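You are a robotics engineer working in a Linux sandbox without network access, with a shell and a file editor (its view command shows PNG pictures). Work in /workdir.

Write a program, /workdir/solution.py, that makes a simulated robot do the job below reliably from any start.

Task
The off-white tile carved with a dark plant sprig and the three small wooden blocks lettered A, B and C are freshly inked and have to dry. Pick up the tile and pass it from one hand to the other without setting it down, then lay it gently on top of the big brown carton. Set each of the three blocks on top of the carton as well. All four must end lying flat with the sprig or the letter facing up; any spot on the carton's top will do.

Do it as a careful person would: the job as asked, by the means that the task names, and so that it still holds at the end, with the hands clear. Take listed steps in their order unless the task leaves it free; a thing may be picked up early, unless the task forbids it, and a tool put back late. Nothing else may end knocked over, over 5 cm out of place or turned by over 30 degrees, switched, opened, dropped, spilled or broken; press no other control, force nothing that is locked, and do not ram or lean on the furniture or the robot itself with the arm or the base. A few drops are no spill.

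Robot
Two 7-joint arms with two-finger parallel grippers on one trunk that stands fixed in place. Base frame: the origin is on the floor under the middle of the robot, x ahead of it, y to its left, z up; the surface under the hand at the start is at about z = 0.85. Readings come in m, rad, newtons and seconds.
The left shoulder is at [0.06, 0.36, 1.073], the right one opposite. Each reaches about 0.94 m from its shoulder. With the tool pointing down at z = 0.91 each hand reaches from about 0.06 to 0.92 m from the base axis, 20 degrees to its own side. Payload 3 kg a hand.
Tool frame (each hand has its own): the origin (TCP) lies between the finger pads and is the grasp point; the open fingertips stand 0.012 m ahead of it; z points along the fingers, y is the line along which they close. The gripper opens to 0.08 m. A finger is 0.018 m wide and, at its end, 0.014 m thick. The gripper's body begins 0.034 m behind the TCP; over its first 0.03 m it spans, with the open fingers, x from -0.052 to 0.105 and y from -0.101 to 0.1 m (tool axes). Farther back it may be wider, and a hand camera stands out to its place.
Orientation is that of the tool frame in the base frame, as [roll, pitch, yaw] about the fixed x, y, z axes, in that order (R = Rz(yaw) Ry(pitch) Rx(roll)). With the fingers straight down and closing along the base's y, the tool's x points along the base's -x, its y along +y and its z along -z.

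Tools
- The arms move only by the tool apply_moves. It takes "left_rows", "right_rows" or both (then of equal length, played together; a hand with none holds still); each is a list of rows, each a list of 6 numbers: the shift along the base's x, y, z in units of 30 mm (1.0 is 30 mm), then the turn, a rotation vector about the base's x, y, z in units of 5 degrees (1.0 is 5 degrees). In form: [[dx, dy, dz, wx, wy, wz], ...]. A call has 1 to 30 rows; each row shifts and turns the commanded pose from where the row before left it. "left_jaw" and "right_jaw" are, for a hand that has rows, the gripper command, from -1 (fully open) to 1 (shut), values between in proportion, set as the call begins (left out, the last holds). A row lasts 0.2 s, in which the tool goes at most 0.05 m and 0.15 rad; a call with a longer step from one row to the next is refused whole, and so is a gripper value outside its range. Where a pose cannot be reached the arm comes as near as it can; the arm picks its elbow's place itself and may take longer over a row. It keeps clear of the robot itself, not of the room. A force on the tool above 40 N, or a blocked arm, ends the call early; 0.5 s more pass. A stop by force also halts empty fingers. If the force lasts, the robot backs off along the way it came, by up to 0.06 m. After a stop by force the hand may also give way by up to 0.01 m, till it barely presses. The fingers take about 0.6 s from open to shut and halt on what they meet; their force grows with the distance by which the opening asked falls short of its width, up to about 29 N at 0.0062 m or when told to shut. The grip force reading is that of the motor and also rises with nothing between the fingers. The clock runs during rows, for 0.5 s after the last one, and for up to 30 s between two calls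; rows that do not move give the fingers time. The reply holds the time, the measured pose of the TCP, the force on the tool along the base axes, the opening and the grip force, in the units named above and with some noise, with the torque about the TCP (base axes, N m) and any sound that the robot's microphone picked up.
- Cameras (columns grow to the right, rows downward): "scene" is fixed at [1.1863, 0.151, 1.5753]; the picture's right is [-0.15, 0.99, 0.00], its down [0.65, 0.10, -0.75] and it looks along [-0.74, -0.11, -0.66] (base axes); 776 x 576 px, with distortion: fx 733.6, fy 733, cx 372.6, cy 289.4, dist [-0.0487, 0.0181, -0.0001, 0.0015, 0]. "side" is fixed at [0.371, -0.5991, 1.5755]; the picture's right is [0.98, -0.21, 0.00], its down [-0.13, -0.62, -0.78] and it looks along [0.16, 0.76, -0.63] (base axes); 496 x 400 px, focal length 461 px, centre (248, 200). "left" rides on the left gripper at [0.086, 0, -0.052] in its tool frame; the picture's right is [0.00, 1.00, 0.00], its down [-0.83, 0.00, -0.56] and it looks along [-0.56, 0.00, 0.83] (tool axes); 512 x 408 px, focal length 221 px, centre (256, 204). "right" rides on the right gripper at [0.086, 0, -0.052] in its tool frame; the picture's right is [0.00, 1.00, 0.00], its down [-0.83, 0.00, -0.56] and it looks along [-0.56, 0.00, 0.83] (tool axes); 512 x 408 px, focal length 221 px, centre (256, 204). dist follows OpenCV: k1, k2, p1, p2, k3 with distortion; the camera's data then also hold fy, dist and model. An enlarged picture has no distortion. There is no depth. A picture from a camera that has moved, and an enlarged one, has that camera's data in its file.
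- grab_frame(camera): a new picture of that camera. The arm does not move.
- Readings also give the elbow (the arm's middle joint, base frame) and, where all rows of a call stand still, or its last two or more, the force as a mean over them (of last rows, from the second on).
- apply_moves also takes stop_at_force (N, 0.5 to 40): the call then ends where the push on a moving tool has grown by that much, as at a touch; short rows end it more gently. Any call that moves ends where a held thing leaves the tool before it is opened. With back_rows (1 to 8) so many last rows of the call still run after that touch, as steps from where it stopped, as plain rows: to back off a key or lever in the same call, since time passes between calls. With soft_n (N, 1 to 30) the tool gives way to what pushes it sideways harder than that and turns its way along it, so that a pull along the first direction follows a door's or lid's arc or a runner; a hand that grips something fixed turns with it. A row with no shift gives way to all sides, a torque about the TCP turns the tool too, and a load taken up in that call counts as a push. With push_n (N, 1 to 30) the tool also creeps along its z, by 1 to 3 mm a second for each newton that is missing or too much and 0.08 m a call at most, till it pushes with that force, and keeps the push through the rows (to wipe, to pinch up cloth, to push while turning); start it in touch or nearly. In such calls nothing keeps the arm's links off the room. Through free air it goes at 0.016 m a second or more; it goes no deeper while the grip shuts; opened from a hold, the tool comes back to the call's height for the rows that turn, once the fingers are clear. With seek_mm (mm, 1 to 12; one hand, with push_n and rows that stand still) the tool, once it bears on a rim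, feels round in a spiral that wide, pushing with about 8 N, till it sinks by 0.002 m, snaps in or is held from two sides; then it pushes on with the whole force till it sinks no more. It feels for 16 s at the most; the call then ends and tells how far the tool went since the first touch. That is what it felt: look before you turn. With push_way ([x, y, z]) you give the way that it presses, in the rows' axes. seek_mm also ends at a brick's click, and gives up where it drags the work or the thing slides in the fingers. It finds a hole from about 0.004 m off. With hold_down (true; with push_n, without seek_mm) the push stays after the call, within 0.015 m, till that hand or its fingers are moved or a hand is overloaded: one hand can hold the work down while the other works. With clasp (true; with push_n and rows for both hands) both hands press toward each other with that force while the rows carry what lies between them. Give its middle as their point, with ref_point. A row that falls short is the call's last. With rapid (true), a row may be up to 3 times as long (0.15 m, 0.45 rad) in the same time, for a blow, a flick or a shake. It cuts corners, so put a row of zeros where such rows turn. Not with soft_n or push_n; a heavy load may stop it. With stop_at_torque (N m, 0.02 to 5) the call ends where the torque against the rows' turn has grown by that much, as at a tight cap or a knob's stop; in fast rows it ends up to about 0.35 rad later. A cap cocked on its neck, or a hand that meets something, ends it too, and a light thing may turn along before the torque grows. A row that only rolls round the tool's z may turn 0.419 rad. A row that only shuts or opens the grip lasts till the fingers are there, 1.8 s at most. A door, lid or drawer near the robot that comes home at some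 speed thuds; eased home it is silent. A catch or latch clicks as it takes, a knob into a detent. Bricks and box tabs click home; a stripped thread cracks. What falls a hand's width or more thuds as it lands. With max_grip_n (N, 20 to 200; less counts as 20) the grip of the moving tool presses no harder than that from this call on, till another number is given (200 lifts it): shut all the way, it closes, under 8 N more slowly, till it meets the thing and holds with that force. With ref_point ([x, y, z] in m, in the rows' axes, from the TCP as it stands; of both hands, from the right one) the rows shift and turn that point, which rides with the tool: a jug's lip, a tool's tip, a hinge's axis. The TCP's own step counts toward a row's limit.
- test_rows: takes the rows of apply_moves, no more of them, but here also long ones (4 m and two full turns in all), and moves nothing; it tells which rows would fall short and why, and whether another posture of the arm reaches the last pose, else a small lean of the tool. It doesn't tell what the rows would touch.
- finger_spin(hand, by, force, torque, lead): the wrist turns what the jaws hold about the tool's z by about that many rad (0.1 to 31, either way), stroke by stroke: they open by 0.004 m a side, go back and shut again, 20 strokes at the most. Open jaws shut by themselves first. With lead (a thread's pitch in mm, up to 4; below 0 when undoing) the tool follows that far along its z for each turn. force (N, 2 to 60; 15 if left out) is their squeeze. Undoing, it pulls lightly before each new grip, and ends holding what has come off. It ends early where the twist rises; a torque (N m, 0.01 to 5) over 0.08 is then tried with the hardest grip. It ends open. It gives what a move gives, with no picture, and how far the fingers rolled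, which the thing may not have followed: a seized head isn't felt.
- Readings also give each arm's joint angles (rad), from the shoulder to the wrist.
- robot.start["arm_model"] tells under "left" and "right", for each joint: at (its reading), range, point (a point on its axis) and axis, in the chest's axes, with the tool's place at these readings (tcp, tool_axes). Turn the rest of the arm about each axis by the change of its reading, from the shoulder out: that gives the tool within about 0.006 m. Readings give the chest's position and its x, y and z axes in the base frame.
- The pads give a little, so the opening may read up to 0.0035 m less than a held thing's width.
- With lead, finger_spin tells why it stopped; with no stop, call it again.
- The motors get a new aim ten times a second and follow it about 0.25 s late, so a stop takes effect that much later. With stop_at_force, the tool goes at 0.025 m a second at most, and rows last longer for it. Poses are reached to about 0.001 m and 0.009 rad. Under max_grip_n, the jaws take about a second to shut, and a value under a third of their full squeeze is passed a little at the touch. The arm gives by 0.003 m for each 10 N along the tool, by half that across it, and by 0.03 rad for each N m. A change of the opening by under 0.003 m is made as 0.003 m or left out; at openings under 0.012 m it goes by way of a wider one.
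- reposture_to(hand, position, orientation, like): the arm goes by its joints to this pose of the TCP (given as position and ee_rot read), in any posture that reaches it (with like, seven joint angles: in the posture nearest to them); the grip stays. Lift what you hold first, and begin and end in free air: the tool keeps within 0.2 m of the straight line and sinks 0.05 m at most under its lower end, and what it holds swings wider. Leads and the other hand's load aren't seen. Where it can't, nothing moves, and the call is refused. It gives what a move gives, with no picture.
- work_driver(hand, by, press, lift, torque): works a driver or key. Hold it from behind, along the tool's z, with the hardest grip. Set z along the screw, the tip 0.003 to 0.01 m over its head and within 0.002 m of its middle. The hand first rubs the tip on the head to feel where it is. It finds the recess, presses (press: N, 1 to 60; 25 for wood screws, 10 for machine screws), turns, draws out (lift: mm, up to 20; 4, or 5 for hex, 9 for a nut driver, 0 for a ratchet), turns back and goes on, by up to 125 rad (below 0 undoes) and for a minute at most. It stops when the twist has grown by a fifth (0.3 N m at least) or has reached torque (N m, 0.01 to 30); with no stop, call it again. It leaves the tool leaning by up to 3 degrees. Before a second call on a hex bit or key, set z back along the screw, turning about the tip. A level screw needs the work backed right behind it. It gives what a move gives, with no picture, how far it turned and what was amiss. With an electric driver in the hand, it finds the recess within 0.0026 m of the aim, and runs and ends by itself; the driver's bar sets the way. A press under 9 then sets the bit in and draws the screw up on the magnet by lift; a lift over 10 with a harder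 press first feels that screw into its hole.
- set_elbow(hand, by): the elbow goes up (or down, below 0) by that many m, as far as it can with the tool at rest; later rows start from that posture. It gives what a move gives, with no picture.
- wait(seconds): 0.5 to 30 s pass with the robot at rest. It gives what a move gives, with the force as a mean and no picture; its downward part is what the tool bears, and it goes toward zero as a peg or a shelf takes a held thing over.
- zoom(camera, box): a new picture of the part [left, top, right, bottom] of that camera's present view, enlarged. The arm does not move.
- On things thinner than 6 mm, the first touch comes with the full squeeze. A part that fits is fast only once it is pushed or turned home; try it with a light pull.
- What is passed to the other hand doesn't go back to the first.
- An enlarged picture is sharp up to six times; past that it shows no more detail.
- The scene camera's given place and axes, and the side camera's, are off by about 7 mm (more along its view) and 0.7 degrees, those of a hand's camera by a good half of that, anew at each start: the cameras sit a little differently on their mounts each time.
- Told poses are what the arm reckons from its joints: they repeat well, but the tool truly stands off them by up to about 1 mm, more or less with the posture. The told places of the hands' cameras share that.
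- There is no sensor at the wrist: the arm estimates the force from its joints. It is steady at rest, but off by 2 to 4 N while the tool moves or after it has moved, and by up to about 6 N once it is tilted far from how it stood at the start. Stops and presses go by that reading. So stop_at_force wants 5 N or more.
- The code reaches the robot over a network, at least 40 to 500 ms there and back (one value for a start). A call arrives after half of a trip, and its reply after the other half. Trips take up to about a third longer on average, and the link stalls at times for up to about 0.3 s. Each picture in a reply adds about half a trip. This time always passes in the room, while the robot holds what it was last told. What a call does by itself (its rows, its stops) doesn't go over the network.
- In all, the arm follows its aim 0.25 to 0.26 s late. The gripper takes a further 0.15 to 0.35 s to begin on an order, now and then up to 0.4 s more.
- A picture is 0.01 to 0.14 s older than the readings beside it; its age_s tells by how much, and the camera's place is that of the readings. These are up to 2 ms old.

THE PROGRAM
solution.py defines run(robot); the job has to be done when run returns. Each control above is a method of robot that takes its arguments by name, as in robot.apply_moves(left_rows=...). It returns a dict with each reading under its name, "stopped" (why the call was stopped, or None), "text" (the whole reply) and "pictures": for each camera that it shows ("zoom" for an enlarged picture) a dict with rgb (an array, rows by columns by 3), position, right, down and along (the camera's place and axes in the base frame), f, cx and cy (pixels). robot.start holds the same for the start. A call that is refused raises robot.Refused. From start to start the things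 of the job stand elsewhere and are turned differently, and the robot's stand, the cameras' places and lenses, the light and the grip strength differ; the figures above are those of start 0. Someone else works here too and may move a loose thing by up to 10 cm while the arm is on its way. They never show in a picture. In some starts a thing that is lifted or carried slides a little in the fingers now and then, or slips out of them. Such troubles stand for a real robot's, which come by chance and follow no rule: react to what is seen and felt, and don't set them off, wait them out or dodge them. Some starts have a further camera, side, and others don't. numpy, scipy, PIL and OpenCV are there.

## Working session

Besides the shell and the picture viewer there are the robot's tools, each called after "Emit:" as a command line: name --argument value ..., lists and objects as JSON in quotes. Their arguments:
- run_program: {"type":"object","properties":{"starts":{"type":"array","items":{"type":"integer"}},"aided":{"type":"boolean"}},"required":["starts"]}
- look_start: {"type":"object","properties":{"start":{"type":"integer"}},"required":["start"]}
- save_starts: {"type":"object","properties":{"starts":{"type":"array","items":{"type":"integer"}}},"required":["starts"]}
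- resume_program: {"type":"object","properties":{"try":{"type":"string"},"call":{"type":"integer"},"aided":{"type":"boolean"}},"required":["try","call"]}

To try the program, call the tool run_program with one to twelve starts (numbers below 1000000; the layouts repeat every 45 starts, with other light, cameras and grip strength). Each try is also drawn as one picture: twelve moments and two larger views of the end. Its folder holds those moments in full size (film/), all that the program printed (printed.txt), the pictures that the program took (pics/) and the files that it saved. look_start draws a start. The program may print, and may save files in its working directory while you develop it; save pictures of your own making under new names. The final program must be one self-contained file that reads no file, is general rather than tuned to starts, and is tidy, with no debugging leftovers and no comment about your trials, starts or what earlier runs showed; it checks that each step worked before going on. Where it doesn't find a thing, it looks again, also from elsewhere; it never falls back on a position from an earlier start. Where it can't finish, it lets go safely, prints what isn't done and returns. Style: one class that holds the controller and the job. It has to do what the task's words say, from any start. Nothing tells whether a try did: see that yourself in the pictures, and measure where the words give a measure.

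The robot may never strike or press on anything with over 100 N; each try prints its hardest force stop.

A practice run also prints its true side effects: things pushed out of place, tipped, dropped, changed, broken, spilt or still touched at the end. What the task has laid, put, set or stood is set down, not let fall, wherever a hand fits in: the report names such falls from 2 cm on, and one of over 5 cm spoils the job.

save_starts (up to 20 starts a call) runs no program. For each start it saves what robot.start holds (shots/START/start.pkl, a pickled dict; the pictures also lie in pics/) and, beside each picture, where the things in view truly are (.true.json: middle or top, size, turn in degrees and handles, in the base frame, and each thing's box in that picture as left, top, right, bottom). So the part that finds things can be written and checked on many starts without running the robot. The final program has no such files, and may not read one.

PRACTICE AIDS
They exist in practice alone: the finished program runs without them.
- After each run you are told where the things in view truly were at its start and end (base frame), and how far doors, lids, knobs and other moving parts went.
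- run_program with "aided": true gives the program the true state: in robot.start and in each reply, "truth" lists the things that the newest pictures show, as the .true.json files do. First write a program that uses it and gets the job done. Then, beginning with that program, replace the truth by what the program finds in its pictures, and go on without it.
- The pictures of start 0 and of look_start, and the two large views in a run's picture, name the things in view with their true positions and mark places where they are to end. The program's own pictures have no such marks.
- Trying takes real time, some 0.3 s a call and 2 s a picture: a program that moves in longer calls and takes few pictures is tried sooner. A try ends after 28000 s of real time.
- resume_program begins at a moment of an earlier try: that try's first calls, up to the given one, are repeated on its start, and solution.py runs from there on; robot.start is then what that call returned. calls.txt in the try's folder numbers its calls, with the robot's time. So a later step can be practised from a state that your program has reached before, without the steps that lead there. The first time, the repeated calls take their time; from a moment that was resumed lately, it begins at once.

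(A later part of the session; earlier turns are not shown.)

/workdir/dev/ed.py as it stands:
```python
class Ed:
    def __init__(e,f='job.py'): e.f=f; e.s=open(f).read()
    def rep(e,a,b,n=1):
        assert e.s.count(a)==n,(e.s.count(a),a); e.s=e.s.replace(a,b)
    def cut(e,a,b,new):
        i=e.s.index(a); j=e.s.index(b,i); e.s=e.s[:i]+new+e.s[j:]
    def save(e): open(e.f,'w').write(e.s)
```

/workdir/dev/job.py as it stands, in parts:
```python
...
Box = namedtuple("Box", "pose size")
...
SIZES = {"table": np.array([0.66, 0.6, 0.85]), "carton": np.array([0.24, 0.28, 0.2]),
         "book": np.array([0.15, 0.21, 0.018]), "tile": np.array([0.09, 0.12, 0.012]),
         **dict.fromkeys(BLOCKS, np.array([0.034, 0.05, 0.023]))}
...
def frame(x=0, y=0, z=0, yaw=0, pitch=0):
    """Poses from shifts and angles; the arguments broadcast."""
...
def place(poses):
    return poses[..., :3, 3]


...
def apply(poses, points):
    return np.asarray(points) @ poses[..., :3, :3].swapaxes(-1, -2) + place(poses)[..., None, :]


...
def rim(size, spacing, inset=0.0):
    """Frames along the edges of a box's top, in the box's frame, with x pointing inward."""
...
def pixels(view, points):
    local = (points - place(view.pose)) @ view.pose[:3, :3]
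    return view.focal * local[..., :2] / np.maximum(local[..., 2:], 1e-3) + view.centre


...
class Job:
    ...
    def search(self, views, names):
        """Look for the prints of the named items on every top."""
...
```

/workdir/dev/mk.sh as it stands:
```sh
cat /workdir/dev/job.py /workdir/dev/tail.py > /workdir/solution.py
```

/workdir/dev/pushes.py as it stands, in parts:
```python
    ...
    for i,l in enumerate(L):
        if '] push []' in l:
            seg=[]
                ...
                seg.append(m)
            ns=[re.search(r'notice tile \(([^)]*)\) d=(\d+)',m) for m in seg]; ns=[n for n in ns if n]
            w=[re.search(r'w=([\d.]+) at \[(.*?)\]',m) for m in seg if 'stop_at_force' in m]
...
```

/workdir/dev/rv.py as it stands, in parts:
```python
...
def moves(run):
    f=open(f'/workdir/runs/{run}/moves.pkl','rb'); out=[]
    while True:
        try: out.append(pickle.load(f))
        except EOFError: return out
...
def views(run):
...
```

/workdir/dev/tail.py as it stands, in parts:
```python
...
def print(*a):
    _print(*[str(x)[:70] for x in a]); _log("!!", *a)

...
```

```bash
cd /workdir/dev; cat > /tmp/e.py <<'EOF'
from ed import Ed
e=Ed()
e.rep('''        cost[(free < 0.008) | (margin < 0.008)] = np.inf
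''','''        if lane is not None:
            cost += 1.5 * self.chance.random(360)[yaw]  # so that a block doesn't keep lying the same awkward way
        cost[(free < 0.008) | (margin < 0.008)] = np.inf
''')
e.save()
EOF
PYTHONPATH=. python /tmp/e.py; time python mock.py all > m_all.txt 2>&1; grep -v "| All four lie on the carton.$" m_all.txt | cut -c1-300; awk '{print $3}' m_all.txt | sort -n | tail -2; sh mk.sh
```

```text
29
31
real	7m43.667s
user	15m0.089s
sys	0m2.970s
```

Emit:
run_program --starts '[223,221,225,226,227,228,229,230,231,232]'

```text
start 223: the program ran to its end; ended at 376 s after 150 calls; force stops 0; side effects: none; picture: runs/027_start223/film.png
truly, at the start (base frame, m): lino block middle [0.48, 0.053, 0.856], turned 159.0 degrees; stock carton middle [0.838, -0.184, 0.95], turned -178.0 degrees; type block middle [0.627, -0.021, 0.862], turned 82.0 degrees; type block middle [0.604, 0.162, 0.862], turned -144.0 degrees; type block middle [0.365, 0.259, 0.862], turned 33.0 degrees; etching paper middle [0.61, -0.16, 0.85], its own corners [[0.535, -0.255, 0.85], [0.685, -0.255, 0.85], [0.685, -0.065, 0.85], [0.535, -0.065, 0.85]], 100% lying open; edition book middle [0.4, -0.18, 0.859], turned 0.0 degrees; etching paper middle [0.42, -0.16, 0.85], its own corners [[0.345, -0.255, 0.85], [0.495, -0.255, 0.85], [0.495, -0.065, 0.85], [0.345, -0.065, 0.85]], 100% lying open
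truly, at the end (base frame, m): lino block middle [0.782, -0.123, 1.056], turned -180.0 degrees; stock carton middle [0.838, -0.184, 0.95], turned -178.0 degrees; type block middle [0.851, -0.251, 1.062], turned 120.0 degrees; type block middle [0.85, -0.19, 1.062], turned 150.0 degrees; type block middle [0.777, -0.252, 1.062], turned 0.0 degrees
truly, parts that move: paper table etching paper drawer slides from 0 (shut) to 381 (open) mm: 0 at the start, 0 to 0 on the way, 0 at the end; paper table blotters drawer slides from 0 (shut) to 381 (open) mm: 0 at the start, 0 to 0 on the way, 0 at the end; paper table white mounts drawer slides from 0 (shut) to 381 (open) mm: 0 at the start, 0 to 0 on the way, 0 at the end; paper table cream mounts drawer slides from 0 (shut) to 381 (open) mm: 0 at the start, 0 to 0 on the way, 0 at the end
Trouble: C slipped out of the right hand
All four lie on the carton.

start 221: the program ran to its end; ended at 320 s after 148 calls; force stops 0; side effects: none; picture: runs/027_start221/film.png
truly, at the start (base frame, m): lino block middle [0.38, 0.179, 0.856], turned -116.0 degrees; stock carton middle [0.714, -0.179, 0.95], turned -13.0 degrees; type block middle [0.585, 0.204, 0.862], turned 48.0 degrees; type block middle [0.567, 0.045, 0.862], turned -126.0 degrees; type block middle [0.495, 0.017, 0.862], turned 172.0 degrees; etching paper middle [0.61, -0.16, 0.85], its own corners [[0.535, -0.255, 0.85], [0.685, -0.255, 0.85], [0.685, -0.065, 0.85], [0.535, -0.065, 0.85]], 100% lying open; painting middle [0.62, 0.68, 1.015], turned 180.0 degrees; edition book middle [0.4, -0.18, 0.859], turned 0.0 degrees; etching paper middle [0.42, -0.16, 0.85], its own corners [[0.345, -0.255, 0.85], [0.495, -0.255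, 0.85], [0.495, -0.065, 0.85], [0.345, -0.065, 0.85]], 100% lying open
truly, at the end (base frame, m): lino block middle [0.688, -0.126, 1.056], turned -44.0 degrees; stock carton middle [0.715, -0.179, 0.95], turned -13.0 degrees; type block middle [0.792, -0.098, 1.062], turned -120.0 degrees; type block middle [0.743, -0.252, 1.062], turned -150.0 degrees; type block middle [0.635, -0.243, 1.062], turned 150.0 degrees
truly, parts that move: paper table etching paper drawer slides from 0 (shut) to 381 (open) mm: 0 at the start, 0 to 0 on the way, 0 at the end; paper table blotters drawer slides from 0 (shut) to 381 (open) mm: 0 at the start, 0 to 0 on the way, 0 at the end; paper table white mounts drawer slides from 0 (shut) to 381 (open) mm: 0 at the start, 0 to 0 on the way, 0 at the end
All four lie on the carton.

start 225: the program ran to its end; ended at 773 s after 304 calls; force stops 0; side effects: none; picture: runs/027_start225/film.png
truly, at the start (base frame, m): lino block middle [0.42, 0.078, 0.856], turned -144.0 degrees; stock carton middle [0.731, -0.126, 0.95], turned 94.0 degrees; type block middle [0.615, 0.217, 0.862], turned 10.0 degrees; type block middle [0.606, 0.325, 0.862], turned -59.0 degrees; type block middle [0.462, 0.301, 0.862], turned -128.0 degrees; etching paper middle [0.61, -0.11, 0.85], its own corners [[0.535, -0.205, 0.85], [0.685, -0.205, 0.85], [0.685, -0.015, 0.85], [0.535, -0.015, 0.85]], 100% lying open; etching paper middle [0.42, -0.11, 0.85], its own corners [[0.345, -0.205, 0.85], [0.495, -0.205, 0.85], [0.495, -0.015, 0.85], [0.345, -0.015, 0.85]], 100% lying open; edition book middle [0.4, -0.13, 0.859], turned 0.0 degrees
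truly, at the end (base frame, m): lino block middle [0.685, -0.101, 1.056], turned -133.0 degrees; stock carton middle [0.731, -0.126, 0.95], turned 94.0 degrees; type block middle [0.742, -0.035, 1.062], turned 90.0 degrees; type block middle [0.797, -0.168, 1.062], turned -30.0 degrees; type block middle [0.664, -0.21, 1.062], turned 90.0 degrees
truly, parts that move: paper table etching paper drawer slides from 0 (shut) to 381 (open) mm: 0 at the start, 0 to 0 on the way, 0 at the end; paper table blotters drawer slides from 0 (shut) to 381 (open) mm: 0 at the start, 0 to 0 on the way, 0 at the end; paper table white mounts drawer slides from 0 (shut) to 381 (open) mm: 0 at the start, 0 to 0 on the way, 0 at the end; paper table cream mounts drawer slides from 0 (shut) to 381 (open) mm: 0 at the start, 0 to 0 on the way, 0 at the end; easel ledge slides from 0 (shut) to 400 (open) mm: -0 at the start, -0 to -0 on the way, -0 at the end
Trouble: C slipped out of the left hand
Trouble: the left hand didn't touch down where expected
Trouble: C slipped out of the left hand
Trouble: B slipped out of the left hand
Trouble: C doesn't show where it was
A has moved
Trouble: B slipped out of the left hand
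All four lie on the carton.

start 226: the program ran to its end; ended at 273 s after 132 calls; force stops 0; side effects: none; picture: runs/027_start226/film.png
truly, at the start (base frame, m): lino block middle [0.358, 0.237, 0.856], turned -173.0 degrees; stock carton middle [0.78, -0.166, 0.95], turned -94.0 degrees; type block middle [0.596, 0.009, 0.862], turned -96.0 degrees; type block middle [0.503, -0.021, 0.862], turned 86.0 degrees; type block middle [0.484, 0.089, 0.862], turned 72.0 degrees; etching paper middle [0.61, -0.16, 0.85], its own corners [[0.535, -0.255, 0.85], [0.685, -0.255, 0.85], [0.685, -0.065, 0.85], [0.535, -0.065, 0.85]], 100% lying open; etching paper middle [0.42, -0.16, 0.85], its own corners [[0.345, -0.255, 0.85], [0.495, -0.255, 0.85], [0.495, -0.065, 0.85], [0.345, -0.065, 0.85]], 100% lying open; edition book middle [0.4, -0.18, 0.859], turned 0.0 degrees; press felt middle [0.792, 0.132, 0.851], its own corners [[0.666, 0.009, 0.851], [0.905, 0.005, 0.851], [0.912, 0.246, 0.851], [0.673, 0.251, 0.851]], 100% lying open
truly, at the end (base frame, m): lino block middle [0.722, -0.132, 1.056], turned -171.0 degrees; stock carton middle [0.779, -0.166, 0.95], turned -94.0 degrees; type block middle [0.831, -0.185, 1.062], turned -90.0 degrees; type block middle [0.751, -0.24, 1.062], turned 90.0 degrees; type block middle [0.679, -0.251, 1.062], turned 90.0 degrees
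truly, parts that move: paper table etching paper drawer slides from 0 (shut) to 381 (open) mm: 0 at the start, 0 to 0 on the way, 0 at the end; paper table blotters drawer slides from 0 (shut) to 381 (open) mm: 0 at the start, 0 to 0 on the way, 0 at the end; easel ledge slides from 0 (shut) to 400 (open) mm: -0 at the start, -0 to -0 on the way, -0 at the end; paper table white mounts drawer slides from 0 (shut) to 381 (open) mm: 0 at the start, 0 to 0 on the way, 0 at the end
All four lie on the carton.

start 227: the program ran to its end; ended at 897 s after 340 calls; force stops 0; side effects: none; picture: runs/027_start227/film.png
truly, at the start (base frame, m): lino block middle [0.464, 0.072, 0.856], turned -150.0 degrees; stock carton middle [0.782, -0.143, 0.95], turned 98.0 degrees; type block middle [0.575, 0.251, 0.862], turned 51.0 degrees; type block middle [0.59, 0.113, 0.862], turned -10.0 degrees; type block middle [0.368, 0.286, 0.862], turned -86.0 degrees; etching paper middle [0.61, -0.16, 0.85], its own corners [[0.535, -0.255, 0.85], [0.685, -0.255, 0.85], [0.685, -0.065, 0.85], [0.535, -0.065, 0.85]], 100% lying open; etching paper middle [0.42, -0.16, 0.85], its own corners [[0.345, -0.255, 0.85], [0.495, -0.255, 0.85], [0.495, -0.065, 0.85], [0.345, -0.065, 0.85]], 100% lying open; edition book middle [0.4, -0.18, 0.859], turned 0.0 degrees; press felt middle [0.792, 0.132, 0.851], its own corners [[0.666, 0.009, 0.851], [0.905, 0.005, 0.851], [0.912, 0.246, 0.851], [0.673, 0.251, 0.851]], 100% lying open
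truly, at the end (base frame, m): lino block middle [0.737, -0.13, 1.056], turned -34.0 degrees; stock carton middle [0.782, -0.143, 0.95], turned 98.0 degrees; type block middle [0.8, -0.219, 1.062], turned 151.0 degrees; type block middle [0.699, -0.252, 1.062], turned -90.0 degrees; type block middle [0.663, -0.088, 1.062], turned 180.0 degrees
truly, parts that move: paper table etching paper drawer slides from 0 (shut) to 381 (open) mm: 0 at the start, 0 to 0 on the way, 0 at the end; paper table blotters drawer slides from 0 (shut) to 381 (open) mm: 0 at the start, 0 to 0 on the way, 0 at the end; paper table white mounts drawer slides from 0 (shut) to 381 (open) mm: 0 at the start, 0 to 0 on the way, 0 at the end; paper table cream mounts drawer slides from 0 (shut) to 381 (open) mm: 0 at the start, 0 to 0 on the way, 0 at the end; easel ledge slides from 0 (shut) to 400 (open) mm: -0 at the start, -0 to -0 on the way, -0 at the end
tile has moved
Trouble: C doesn't show where it was
Trouble: B slipped out of the right hand
Trouble: B doesn't show where it was
B doesn't lie with its print up
Trouble: A slipped out of the left hand
A doesn't lie with its print up
Trouble: the right hand didn't get hold of B
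A doesn't lie with its print up
Trouble: the right hand didn't get hold of B
A doesn't lie with its print up
B doesn't lie with its print up
B doesn't lie with its print up
A doesn't lie with its print up
All four lie on the carton.

start 228: the program ran to its end; ended at 348 s after 158 calls; force stops 0; side effects: none; picture: runs/027_start228/film.png
truly, at the start (base frame, m): lino block middle [0.364, 0.251, 0.856], turned 65.0 degrees; stock carton middle [0.818, -0.172, 0.95], turned 82.0 degrees; type block middle [0.643, 0.283, 0.862], turned 91.0 degrees; type block middle [0.564, 0.109, 0.862], turned 121.0 degrees; type block middle [0.502, 0.038, 0.862], turned -63.0 degrees; painting middle [0.62, 0.68, 1.015], turned 180.0 degrees; etching paper middle [0.61, -0.16, 0.85], its own corners [[0.535, -0.255, 0.85], [0.685, -0.255, 0.85], [0.685, -0.065, 0.85], [0.535, -0.065, 0.85]], 100% lying open; edition book middle [0.4, -0.18, 0.859], turned 0.0 degrees; etching paper middle [0.42, -0.16, 0.85], its own corners [[0.345, -0.255, 0.85], [0.495, -0.255, 0.85], [0.495, -0.065, 0.85], [0.345, -0.065, 0.85]], 100% lying open
truly, at the end (base frame, m): lino block middle [0.765, -0.133, 1.056], turned 158.0 degrees; stock carton middle [0.817, -0.172, 0.95], turned 82.0 degrees; type block middle [0.853, -0.193, 1.062], turned 90.0 degrees; type block middle [0.798, -0.263, 1.062], turned 90.0 degrees; type block middle [0.71, -0.252, 1.062], turned -90.0 degrees
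truly, parts that move: paper table etching paper drawer slides from 0 (shut) to 381 (open) mm: 0 at the start, 0 to 0 on the way, 0 at the end; paper table blotters drawer slides from 0 (shut) to 381 (open) mm: 0 at the start, 0 to 0 on the way, 0 at the end; paper table white mounts drawer slides from 0 (shut) to 381 (open) mm: 0 at the start, 0 to 0 on the way, 0 at the end; easel ledge slides from 0 (shut) to 400 (open) mm: -0 at the start, -0 to -0 on the way, -0 at the end; paper table cream mounts drawer slides from 0 (shut) to 381 (open) mm: 0 at the start, 0 to 0 on the way, 0 at the end
Trouble: the right hand didn't get hold of C
All four lie on the carton.

start 229: the program ran to its end; ended at 332 s after 171 calls; force stops 0; side effects: none; picture: runs/027_start229/film.png
truly, at the start (base frame, m): lino block middle [0.377, 0.031, 0.856], turned -56.0 degrees; stock carton middle [0.844, -0.183, 0.95], turned -177.0 degrees; type block middle [0.623, 0.161, 0.862], turned 176.0 degrees; type block middle [0.561, 0.228, 0.862], turned 136.0 degrees; type block middle [0.529, 0.004, 0.862], turned 152.0 degrees; edition book middle [0.4, -0.18, 0.859], turned 0.0 degrees; etching paper middle [0.42, -0.16, 0.85], its own corners [[0.345, -0.255, 0.85], [0.495, -0.255, 0.85], [0.495, -0.065, 0.85], [0.345, -0.065, 0.85]], 100% lying open; etching paper middle [0.61, -0.16, 0.85], its own corners [[0.535, -0.255, 0.85], [0.685, -0.255, 0.85], [0.685, -0.065, 0.85], [0.535, -0.065, 0.85]], 100% lying open
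truly, at the end (base frame, m): lino block middle [0.785, -0.126, 1.056], turned 0.0 degrees; stock carton middle [0.844, -0.183, 0.95], turned -178.0 degrees; type block middle [0.768, -0.222, 1.062], turned -150.0 degrees; type block middle [0.861, -0.249, 1.062], turned 30.0 degrees; type block middle [0.802, -0.265, 1.062], turned 91.0 degrees
truly, parts that move: paper table etching paper drawer slides from 0 (shut) to 381 (open) mm: 0 at the start, 0 to 0 on the way, 0 at the end; paper table blotters drawer slides from 0 (shut) to 381 (open) mm: 0 at the start, 0 to 0 on the way, 0 at the end; paper table white mounts drawer slides from 0 (shut) to 381 (open) mm: 0 at the start, 0 to 0 on the way, 0 at the end; paper table cream mounts drawer slides from 0 (shut) to 381 (open) mm: 0 at the start, 0 to 0 on the way, 0 at the end; easel ledge slides from 0 (shut) to 400 (open) mm: -0 at the start, -0 to -0 on the way, -0 at the end
Trouble: B doesn't show where it was
Trouble: the right hand didn't touch down where expected
A has moved
A has moved
All four lie on the carton.

start 230: the program ran to its end; ended at 366 s after 168 calls; force stops 0; side effects: none; picture: runs/027_start230/film.png
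truly, at the start (base frame, m): lino block middle [0.439, 0.074, 0.856], turned 36.0 degrees; stock carton middle [0.725, -0.146, 0.95], turned 90.0 degrees; type block middle [0.623, 0.331, 0.862], turned 102.0 degrees; type block middle [0.428, 0.25, 0.862], turned -99.0 degrees; type block middle [0.573, 0.222, 0.862], turned -26.0 degrees; etching paper middle [0.61, -0.11, 0.85], its own corners [[0.535, -0.205, 0.85], [0.685, -0.205, 0.85], [0.685, -0.015, 0.85], [0.535, -0.015, 0.85]], 100% lying open; edition book middle [0.4, -0.13, 0.859], turned 0.0 degrees; etching paper middle [0.42, -0.11, 0.85], its own corners [[0.345, -0.205, 0.85], [0.495, -0.205, 0.85], [0.495, -0.015, 0.85], [0.345, -0.015, 0.85]], 100% lying open
truly, at the end (base frame, m): lino block middle [0.681, -0.119, 1.056], turned 40.0 degrees; stock carton middle [0.725, -0.146, 0.95], turned 90.0 degrees; type block middle [0.763, -0.211, 1.062], turned 90.0 degrees; type block middle [0.628, -0.196, 1.062], turned 91.0 degrees; type block middle [0.778, -0.077, 1.062], turned -179.0 degrees
truly, parts that move: paper table etching paper drawer slides from 0 (shut) to 381 (open) mm: 0 at the start, 0 to 0 on the way, 0 at the end; paper table blotters drawer slides from 0 (shut) to 381 (open) mm: 0 at the start, 0 to 0 on the way, 0 at the end; paper table white mounts drawer slides from 0 (shut) to 381 (open) mm: 0 at the start, 0 to 0 on the way, 0 at the end; paper table cream mounts drawer slides from 0 (shut) to 381 (open) mm: 0 at the start, 0 to 0 on the way, 0 at the end; easel ledge slides from 0 (shut) to 400 (open) mm: -0 at the start, -0 to -0 on the way, -0 at the end
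Trouble: A slipped out of the left hand
All four lie on the carton.

start 231: the program ran to its end; ended at 248 s after 131 calls; force stops 0; side effects: none; picture: runs/027_start231/film.png
truly, at the start (base frame, m): lino block middle [0.344, 0.032, 0.856], turned 20.0 degrees; stock carton middle [0.703, -0.141, 0.95], turned 1.0 degrees; type block middle [0.594, 0.242, 0.862], turned 20.0 degrees; type block middle [0.514, 0.112, 0.862], turned -19.0 degrees; type block middle [0.468, 0.194, 0.862], turned -103.0 degrees; etching paper middle [0.61, -0.16, 0.85], its own corners [[0.535, -0.255, 0.85], [0.685, -0.255, 0.85], [0.685, -0.065, 0.85], [0.535, -0.065, 0.85]], 100% lying open; etching paper middle [0.42, -0.16, 0.85], its own corners [[0.345, -0.255, 0.85], [0.495, -0.255, 0.85], [0.495, -0.065, 0.85], [0.345, -0.065, 0.85]], 100% lying open; edition book middle [0.4, -0.18, 0.859], turned 0.0 degrees
truly, at the end (base frame, m): lino block middle [0.668, -0.097, 1.056], turned 30.0 degrees; stock carton middle [0.703, -0.142, 0.95], turned 1.0 degrees; type block middle [0.629, -0.224, 1.062], turned 120.0 degrees; type block middle [0.613, -0.165, 1.062], turned 0.0 degrees; type block middle [0.762, -0.032, 1.062], turned 90.0 degrees
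truly, parts that move: paper table etching paper drawer slides from 0 (shut) to 381 (open) mm: 0 at the start, 0 to 0 on the way, 0 at the end; paper table blotters drawer slides from 0 (shut) to 381 (open) mm: 0 at the start, 0 to 0 on the way, 0 at the end; paper table white mounts drawer slides from 0 (shut) to 381 (open) mm: 0 at the start, 0 to 0 on the way, 0 at the end; easel ledge slides from 0 (shut) to 400 (open) mm: -0 at the start, -0 to -0 on the way, -0 at the end
All four lie on the carton.

start 232: the program ran to its end; ended at 700 s after 311 calls; force stops 0; side effects: none; picture: runs/027_start232/film.png
truly, at the start (base frame, m): lino block middle [0.415, 0.013, 0.856], turned -114.0 degrees; stock carton middle [0.816, -0.173, 0.95], turned -85.0 degrees; type block middle [0.535, 0.032, 0.862], turned 134.0 degrees; type block middle [0.712, 0.282, 0.862], turned -110.0 degrees; type block middle [0.386, 0.16, 0.862], turned 83.0 degrees; etching paper middle [0.61, -0.16, 0.85], its own corners [[0.535, -0.255, 0.85], [0.685, -0.255, 0.85], [0.685, -0.065, 0.85], [0.535, -0.065, 0.85]], 100% lying open; edition book middle [0.4, -0.18, 0.859], turned 0.0 degrees; etching paper middle [0.42, -0.16, 0.85], its own corners [[0.345, -0.255, 0.85], [0.495, -0.255, 0.85], [0.495, -0.065, 0.85], [0.345, -0.065, 0.85]], 100% lying open; painting middle [0.62, 0.68, 1.015], turned 180.0 degrees
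truly, at the end (base frame, m): lino block middle [0.762, -0.15, 1.056], turned -26.0 degrees; stock carton middle [0.816, -0.173, 0.95], turned -85.0 degrees; type block middle [0.726, -0.274, 1.062], turned 91.0 degrees; type block middle [0.856, -0.188, 1.062], turned -90.0 degrees; type block middle [0.8, -0.254, 1.062], turned -30.0 degrees
truly, parts that move: paper table etching paper drawer slides from 0 (shut) to 381 (open) mm: 0 at the start, 0 to 0 on the way, 0 at the end; paper table blotters drawer slides from 0 (shut) to 381 (open) mm: 0 at the start, 0 to 0 on the way, 0 at the end; paper table white mounts drawer slides from 0 (shut) to 381 (open) mm: 0 at the start, 0 to 0 on the way, 0 at the end; paper table cream mounts drawer slides from 0 (shut) to 381 (open) mm: 0 at the start, 0 to 0 on the way, 0 at the end; easel ledge slides from 0 (shut) to 400 (open) mm: -0 at the start, -0 to -0 on the way, -0 at the end; swatch fan cerulean leaf turns from 0 (shut) to 120 (open) degrees: 0 at the start, 0 to 0 on the way, 0 at the end; swatch fan umber leaf turns from 0 (shut) to 120 (open) degrees: 0 at the start, 0 to 0 on the way, 0 at the end; swatch fan violet leaf turns from 0 (shut) to 120 (open) degrees: 0 at the start, 0 to 0 on the way, 0 at the end
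Trouble: C slipped out of the right hand
Trouble: A slipped out of the right hand
Trouble: C slipped out of the right hand
Trouble: C slipped out of the right hand
Trouble: C slipped out of the right hand
Trouble: B slipped out of the right hand
Trouble: B slipped out of the right hand
B doesn't lie with its print up
All four lie on the carton.
```

```bash
cd /workdir; f() { sed 's/stop=stopped in row/stop/; s/{.stop_at_force.: /{/' | cut -c1-${1:-170}; }; for d in runs/027_start*; do echo -n "${d##*start}: "; sed -n '1,/move_block.*XX/p' $d/debug.txt | grep "trace@\|\] push \[" | sed 's/.*push \[\]/|/; s/ *trace//; s/ fit=/\//' | head -22 | tr '\n' ' '; echo; done; for s in 225 229; do echo "--- $s"; grep -B6 -A5 "touch down" runs/027_start$s/debug.txt | f; done; echo --- 227;  grep -B5 "get hold" runs/027_start227/debug.txt | f; echo --- 228;  grep -B5 -A3 "get hold" runs/027_start228/debug.txt | f 260
```

```text
221: | @20 None/0.00 | @28 17/0.86 | @35 16/0.86 @37 16/0.86 | @44 15/0.85 | @80 16/0.86 | @87 16/0.86 @89 13/0.87 | @97 16/0.86 
223: | @19 16/0.86 | @26 None/0.00 @29 None/0.00 | @36 13/0.73 | @74 None/0.00 | @81 19/0.69 
225: | @19 14/0.88 | @26 14/0.87 | @34 12/0.97 | @41 12/0.97 @43 13/0.96 | @50 12/0.96 | @84 19/0.78 | @96 11/0.63 @98 13/0.52 | @105 13/0.68 
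226: | @20 None/0.00 | @27 14/0.86 @30 15/0.82 | @38 2/0.86 | @72 12/0.88 | @79 13/0.87 @81 13/0.83 | @88 12/0.88 
227: | @19 15/0.88 | @26 15/0.87 @28 16/0.85 | @35 16/0.88 | @72 17/0.90 | @79 16/0.90 @81 17/0.89 | @88 17/0.87 @160 None/0.00 @190 None/0.00 @215 None/0.00 @246 1/0.76 @246 1/0.80 @263 2/0.67 @263 None/0.00 @276 4/0.60 
228: | @21 14/0.88 | @28 17/0.87 @31 13/0.72 | @63 17/0.88 | @71 17/0.88 @73 14/0.87 | @80 17/0.87 
229: | @19 17/0.79 | @26 14/0.87 | @64 14/0.68 | @71 14/0.69 
230: | @19 17/0.86 | @26 14/0.54 @28 16/0.88 | @35 16/0.89 @37 16/0.94 | @44 16/0.88 | @80 None/0.00 | @87 None/0.00 @89 None/0.00 | @96 None/0.00 
231: | @19 13/0.94 | @26 13/0.94 | @63 None/0.00 | @70 None/0.00 @72 None/0.00 | @79 None/0.00 
232: | @19 16/0.95 | @26 16/0.94 @28 16/0.94 | @35 16/0.95 | @74 14/0.72 | @81 13/0.89 @83 18/0.87 | @90 13/0.89 @281 1/0.64 
--- 225
    notice C (0.5145,0.0920,0.8615,-145.6) d=2 L=0.97; A unseen; B unseen
    left {10} open=None -> w=0.0562 at [0.5155 0.0931 0.868 ] F=[0.7 2.5 1.1] stop=
    left {} open=0 -> w=0.0331 at [0.5156 0.0931 0.868 ] F=[0.6 2.4 1. ] stop=
[272] set_block ['left']
    left {6} open=None -> w=0.0328 at [ 0.6205 -0.1529  1.0835] F=[0.9 0.7 2.7] stop 5 (left hand): the force on the tool changed by as much
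    left {6} open=None -> w=0.0328 at [ 0.6203 -0.1531  1.0833] F=[1.1 1.  2.6] stop 4 (left hand): the force on the tool changed by as much
!! Trouble: the left hand didn't touch down where expected
    SHORT left  as the arm can: row 4 (row 4: the arm is stretched; short by 0.008 m and 0.0 rad) right_position: [0.4434, -0
  (call 139)
[284] set_block ['left']
[284] swing ['left']
!! Trouble: C slipped out of the left hand
--- 229
    notice A (0.6225,0.1604,0.8615,176.2) d=2 L=0.98; B unseen
    right {10} open=None -> w=0.0554 at [0.6233 0.1601 0.8684] F=[-1.2  0.4  2.1] stop=
    right {} open=0 -> w=0.0331 at [0.6233 0.1602 0.8684] F=[-1.4  0.4  1.9] stop=
[210] set_block ['right']
    right {6} open=None -> w=0.0331 at [ 0.7697 -0.2232  1.0882] F=[-1.6 -1.3  2.2] stop 5 (right hand): the force on the tool changed by as muc
    right {6} open=None -> w=0.0331 at [ 0.7696 -0.2235  1.0885] F=[-1.1 -1.5  1.1] stop 4 (right hand): the force on the tool changed by as muc
!! Trouble: the right hand didn't touch down where expected
  (call 116)
[223] set_block ['right']
    right {6} open=None -> w=0.0331 at [0.4808 0.0235 0.8695] F=[ 1.3 -1.3  2.1] stop 12 (right hand): the force on the tool changed by as mu
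    right {} open=0.055099999999999996 -> w=0.0554 at [0.4805 0.0227 0.8696] F=[ 0.8 -0.6  0.9] stop=
    notice A (0.4805,0.0231,0.8615,179.3) d=1 L=0.98
--- 227
    trace@190 None fit=0.00
    notice B unseen; A unseen
    right {10} open=None -> w=0.0715 at [ 0.7277 -0.2264  1.0671] F=[-0.3 -1.3  0.7] stop=
    right {} open=0 -> w=0.0000 at [ 0.7277 -0.2269  1.0671] F=[-0.2  0.5  1.7] stop=
    right {} open=0.07 -> w=0.0698 at [ 0.7277 -0.2269  1.0671] F=[-0.2  0.5  1.7] stop=
!! Trouble: the right hand didn't get hold of B
--
    trace@215 None fit=0.00
    notice B unseen; A unseen
    right {10} open=None -> w=0.0717 at [ 0.7265 -0.2268  1.067 ] F=[0.7 0.8 1.5] stop=
    right {} open=0 -> w=0.0000 at [ 0.7265 -0.2268  1.0671] F=[0.6 0.8 1.5] stop=
    right {} open=0.07 -> w=0.0704 at [ 0.7265 -0.2268  1.0671] F=[0.5 0.7 1.7] stop=
!! Trouble: the right hand didn't get hold of B
--- 228
[171] move_block []
    notice C (0.5003,0.0377,0.8615,-64.2) d=2 L=0.97; A unseen; B (0.5626,0.1097,0.8615,121.2) d=3 L=0.95
    right {10} open=None -> w=0.0557 at [0.5005 0.039  0.867 ] F=[-0.9 -0.6  1.7] stop=
    right {} open=0 -> w=0.0000 at [0.5005 0.039  0.8672] F=[-0.9 -0.4  2. ] stop=
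    right {} open=0.054000000000000006 -> w=0.0540 at [0.5005 0.039  0.8671] F=[-1.  -0.5  1.9] stop=
!! Trouble: the right hand didn't get hold of C
[187] survey []
[187] swing ['right']
    right {} open=0.08 -> w=0.0801 at [ 0.4432 -0.3179  1.3681] F=[-2.2 -2.4  0.7] stop=
```

```bash
cd /workdir/dev; cat > t45.py <<'EOF'
from rv import *
import re,glob,pickle
# contact views with the tile's believed pose (from the hover look before it)
data=[]
for d in sorted(glob.glob('/workdir/runs/027_start*')):
    run=d.split('/')[-1]; V=views(run); ms={m[0]:m for m in moves(run)}; L=open(d+'/debug.txt').read().split('\n')
    for i,l in enumerate(L):
        if '] push []' in l:
            seg=[]
            for m in L[i+1:]:
                if '(call' in m or '!!' in m: break
                seg.append(m)
            ns=[re.search(r'notice tile \(([^)]*)\)',m) for m in seg]; ns=[[float(x) for x in n.group(1).split(',')] for n in ns if n]
            ts=[int(re.search(r'trace@(\d+)',m).group(1)) for m in seg if 'trace@' in m]
            if ts and ns: data.append((run,ts[0],V[ts[0]],Box(frame(*ns[0]),SIZES['tile']),Box(frame(*ns[-1]),SIZES['tile']),len(seg)))
pickle.dump(data,open('contact.pkl','wb')); print(len(data))
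ims=[]
for run,n,v,t,_,_ in data[::5][:12]:
    im=np.nan_to_num(v.rgb).astype(np.uint8)[...,::-1].copy()
    for q in pixels(v,apply(t.pose,place(rim(t.size,0.01)))): cv2.circle(im,tuple(np.clip(np.rint(q),-999,999).astype(int).tolist()),3,(0,255,0),-1)
    cv2.putText(im,f'{run[-3:]} {n}',(4,400),0,0.8,(0,255,255),2); ims.append(cv2.resize(im,(320,255),interpolation=cv2.INTER_AREA))
while len(ims)%4: ims.append(0*ims[0])
cv2.imwrite('o.png',np.vstack([np.hstack(ims[i:i+4]) for i in range(0,len(ims),4)]))
EOF
python t45.py
```

```text
59
```

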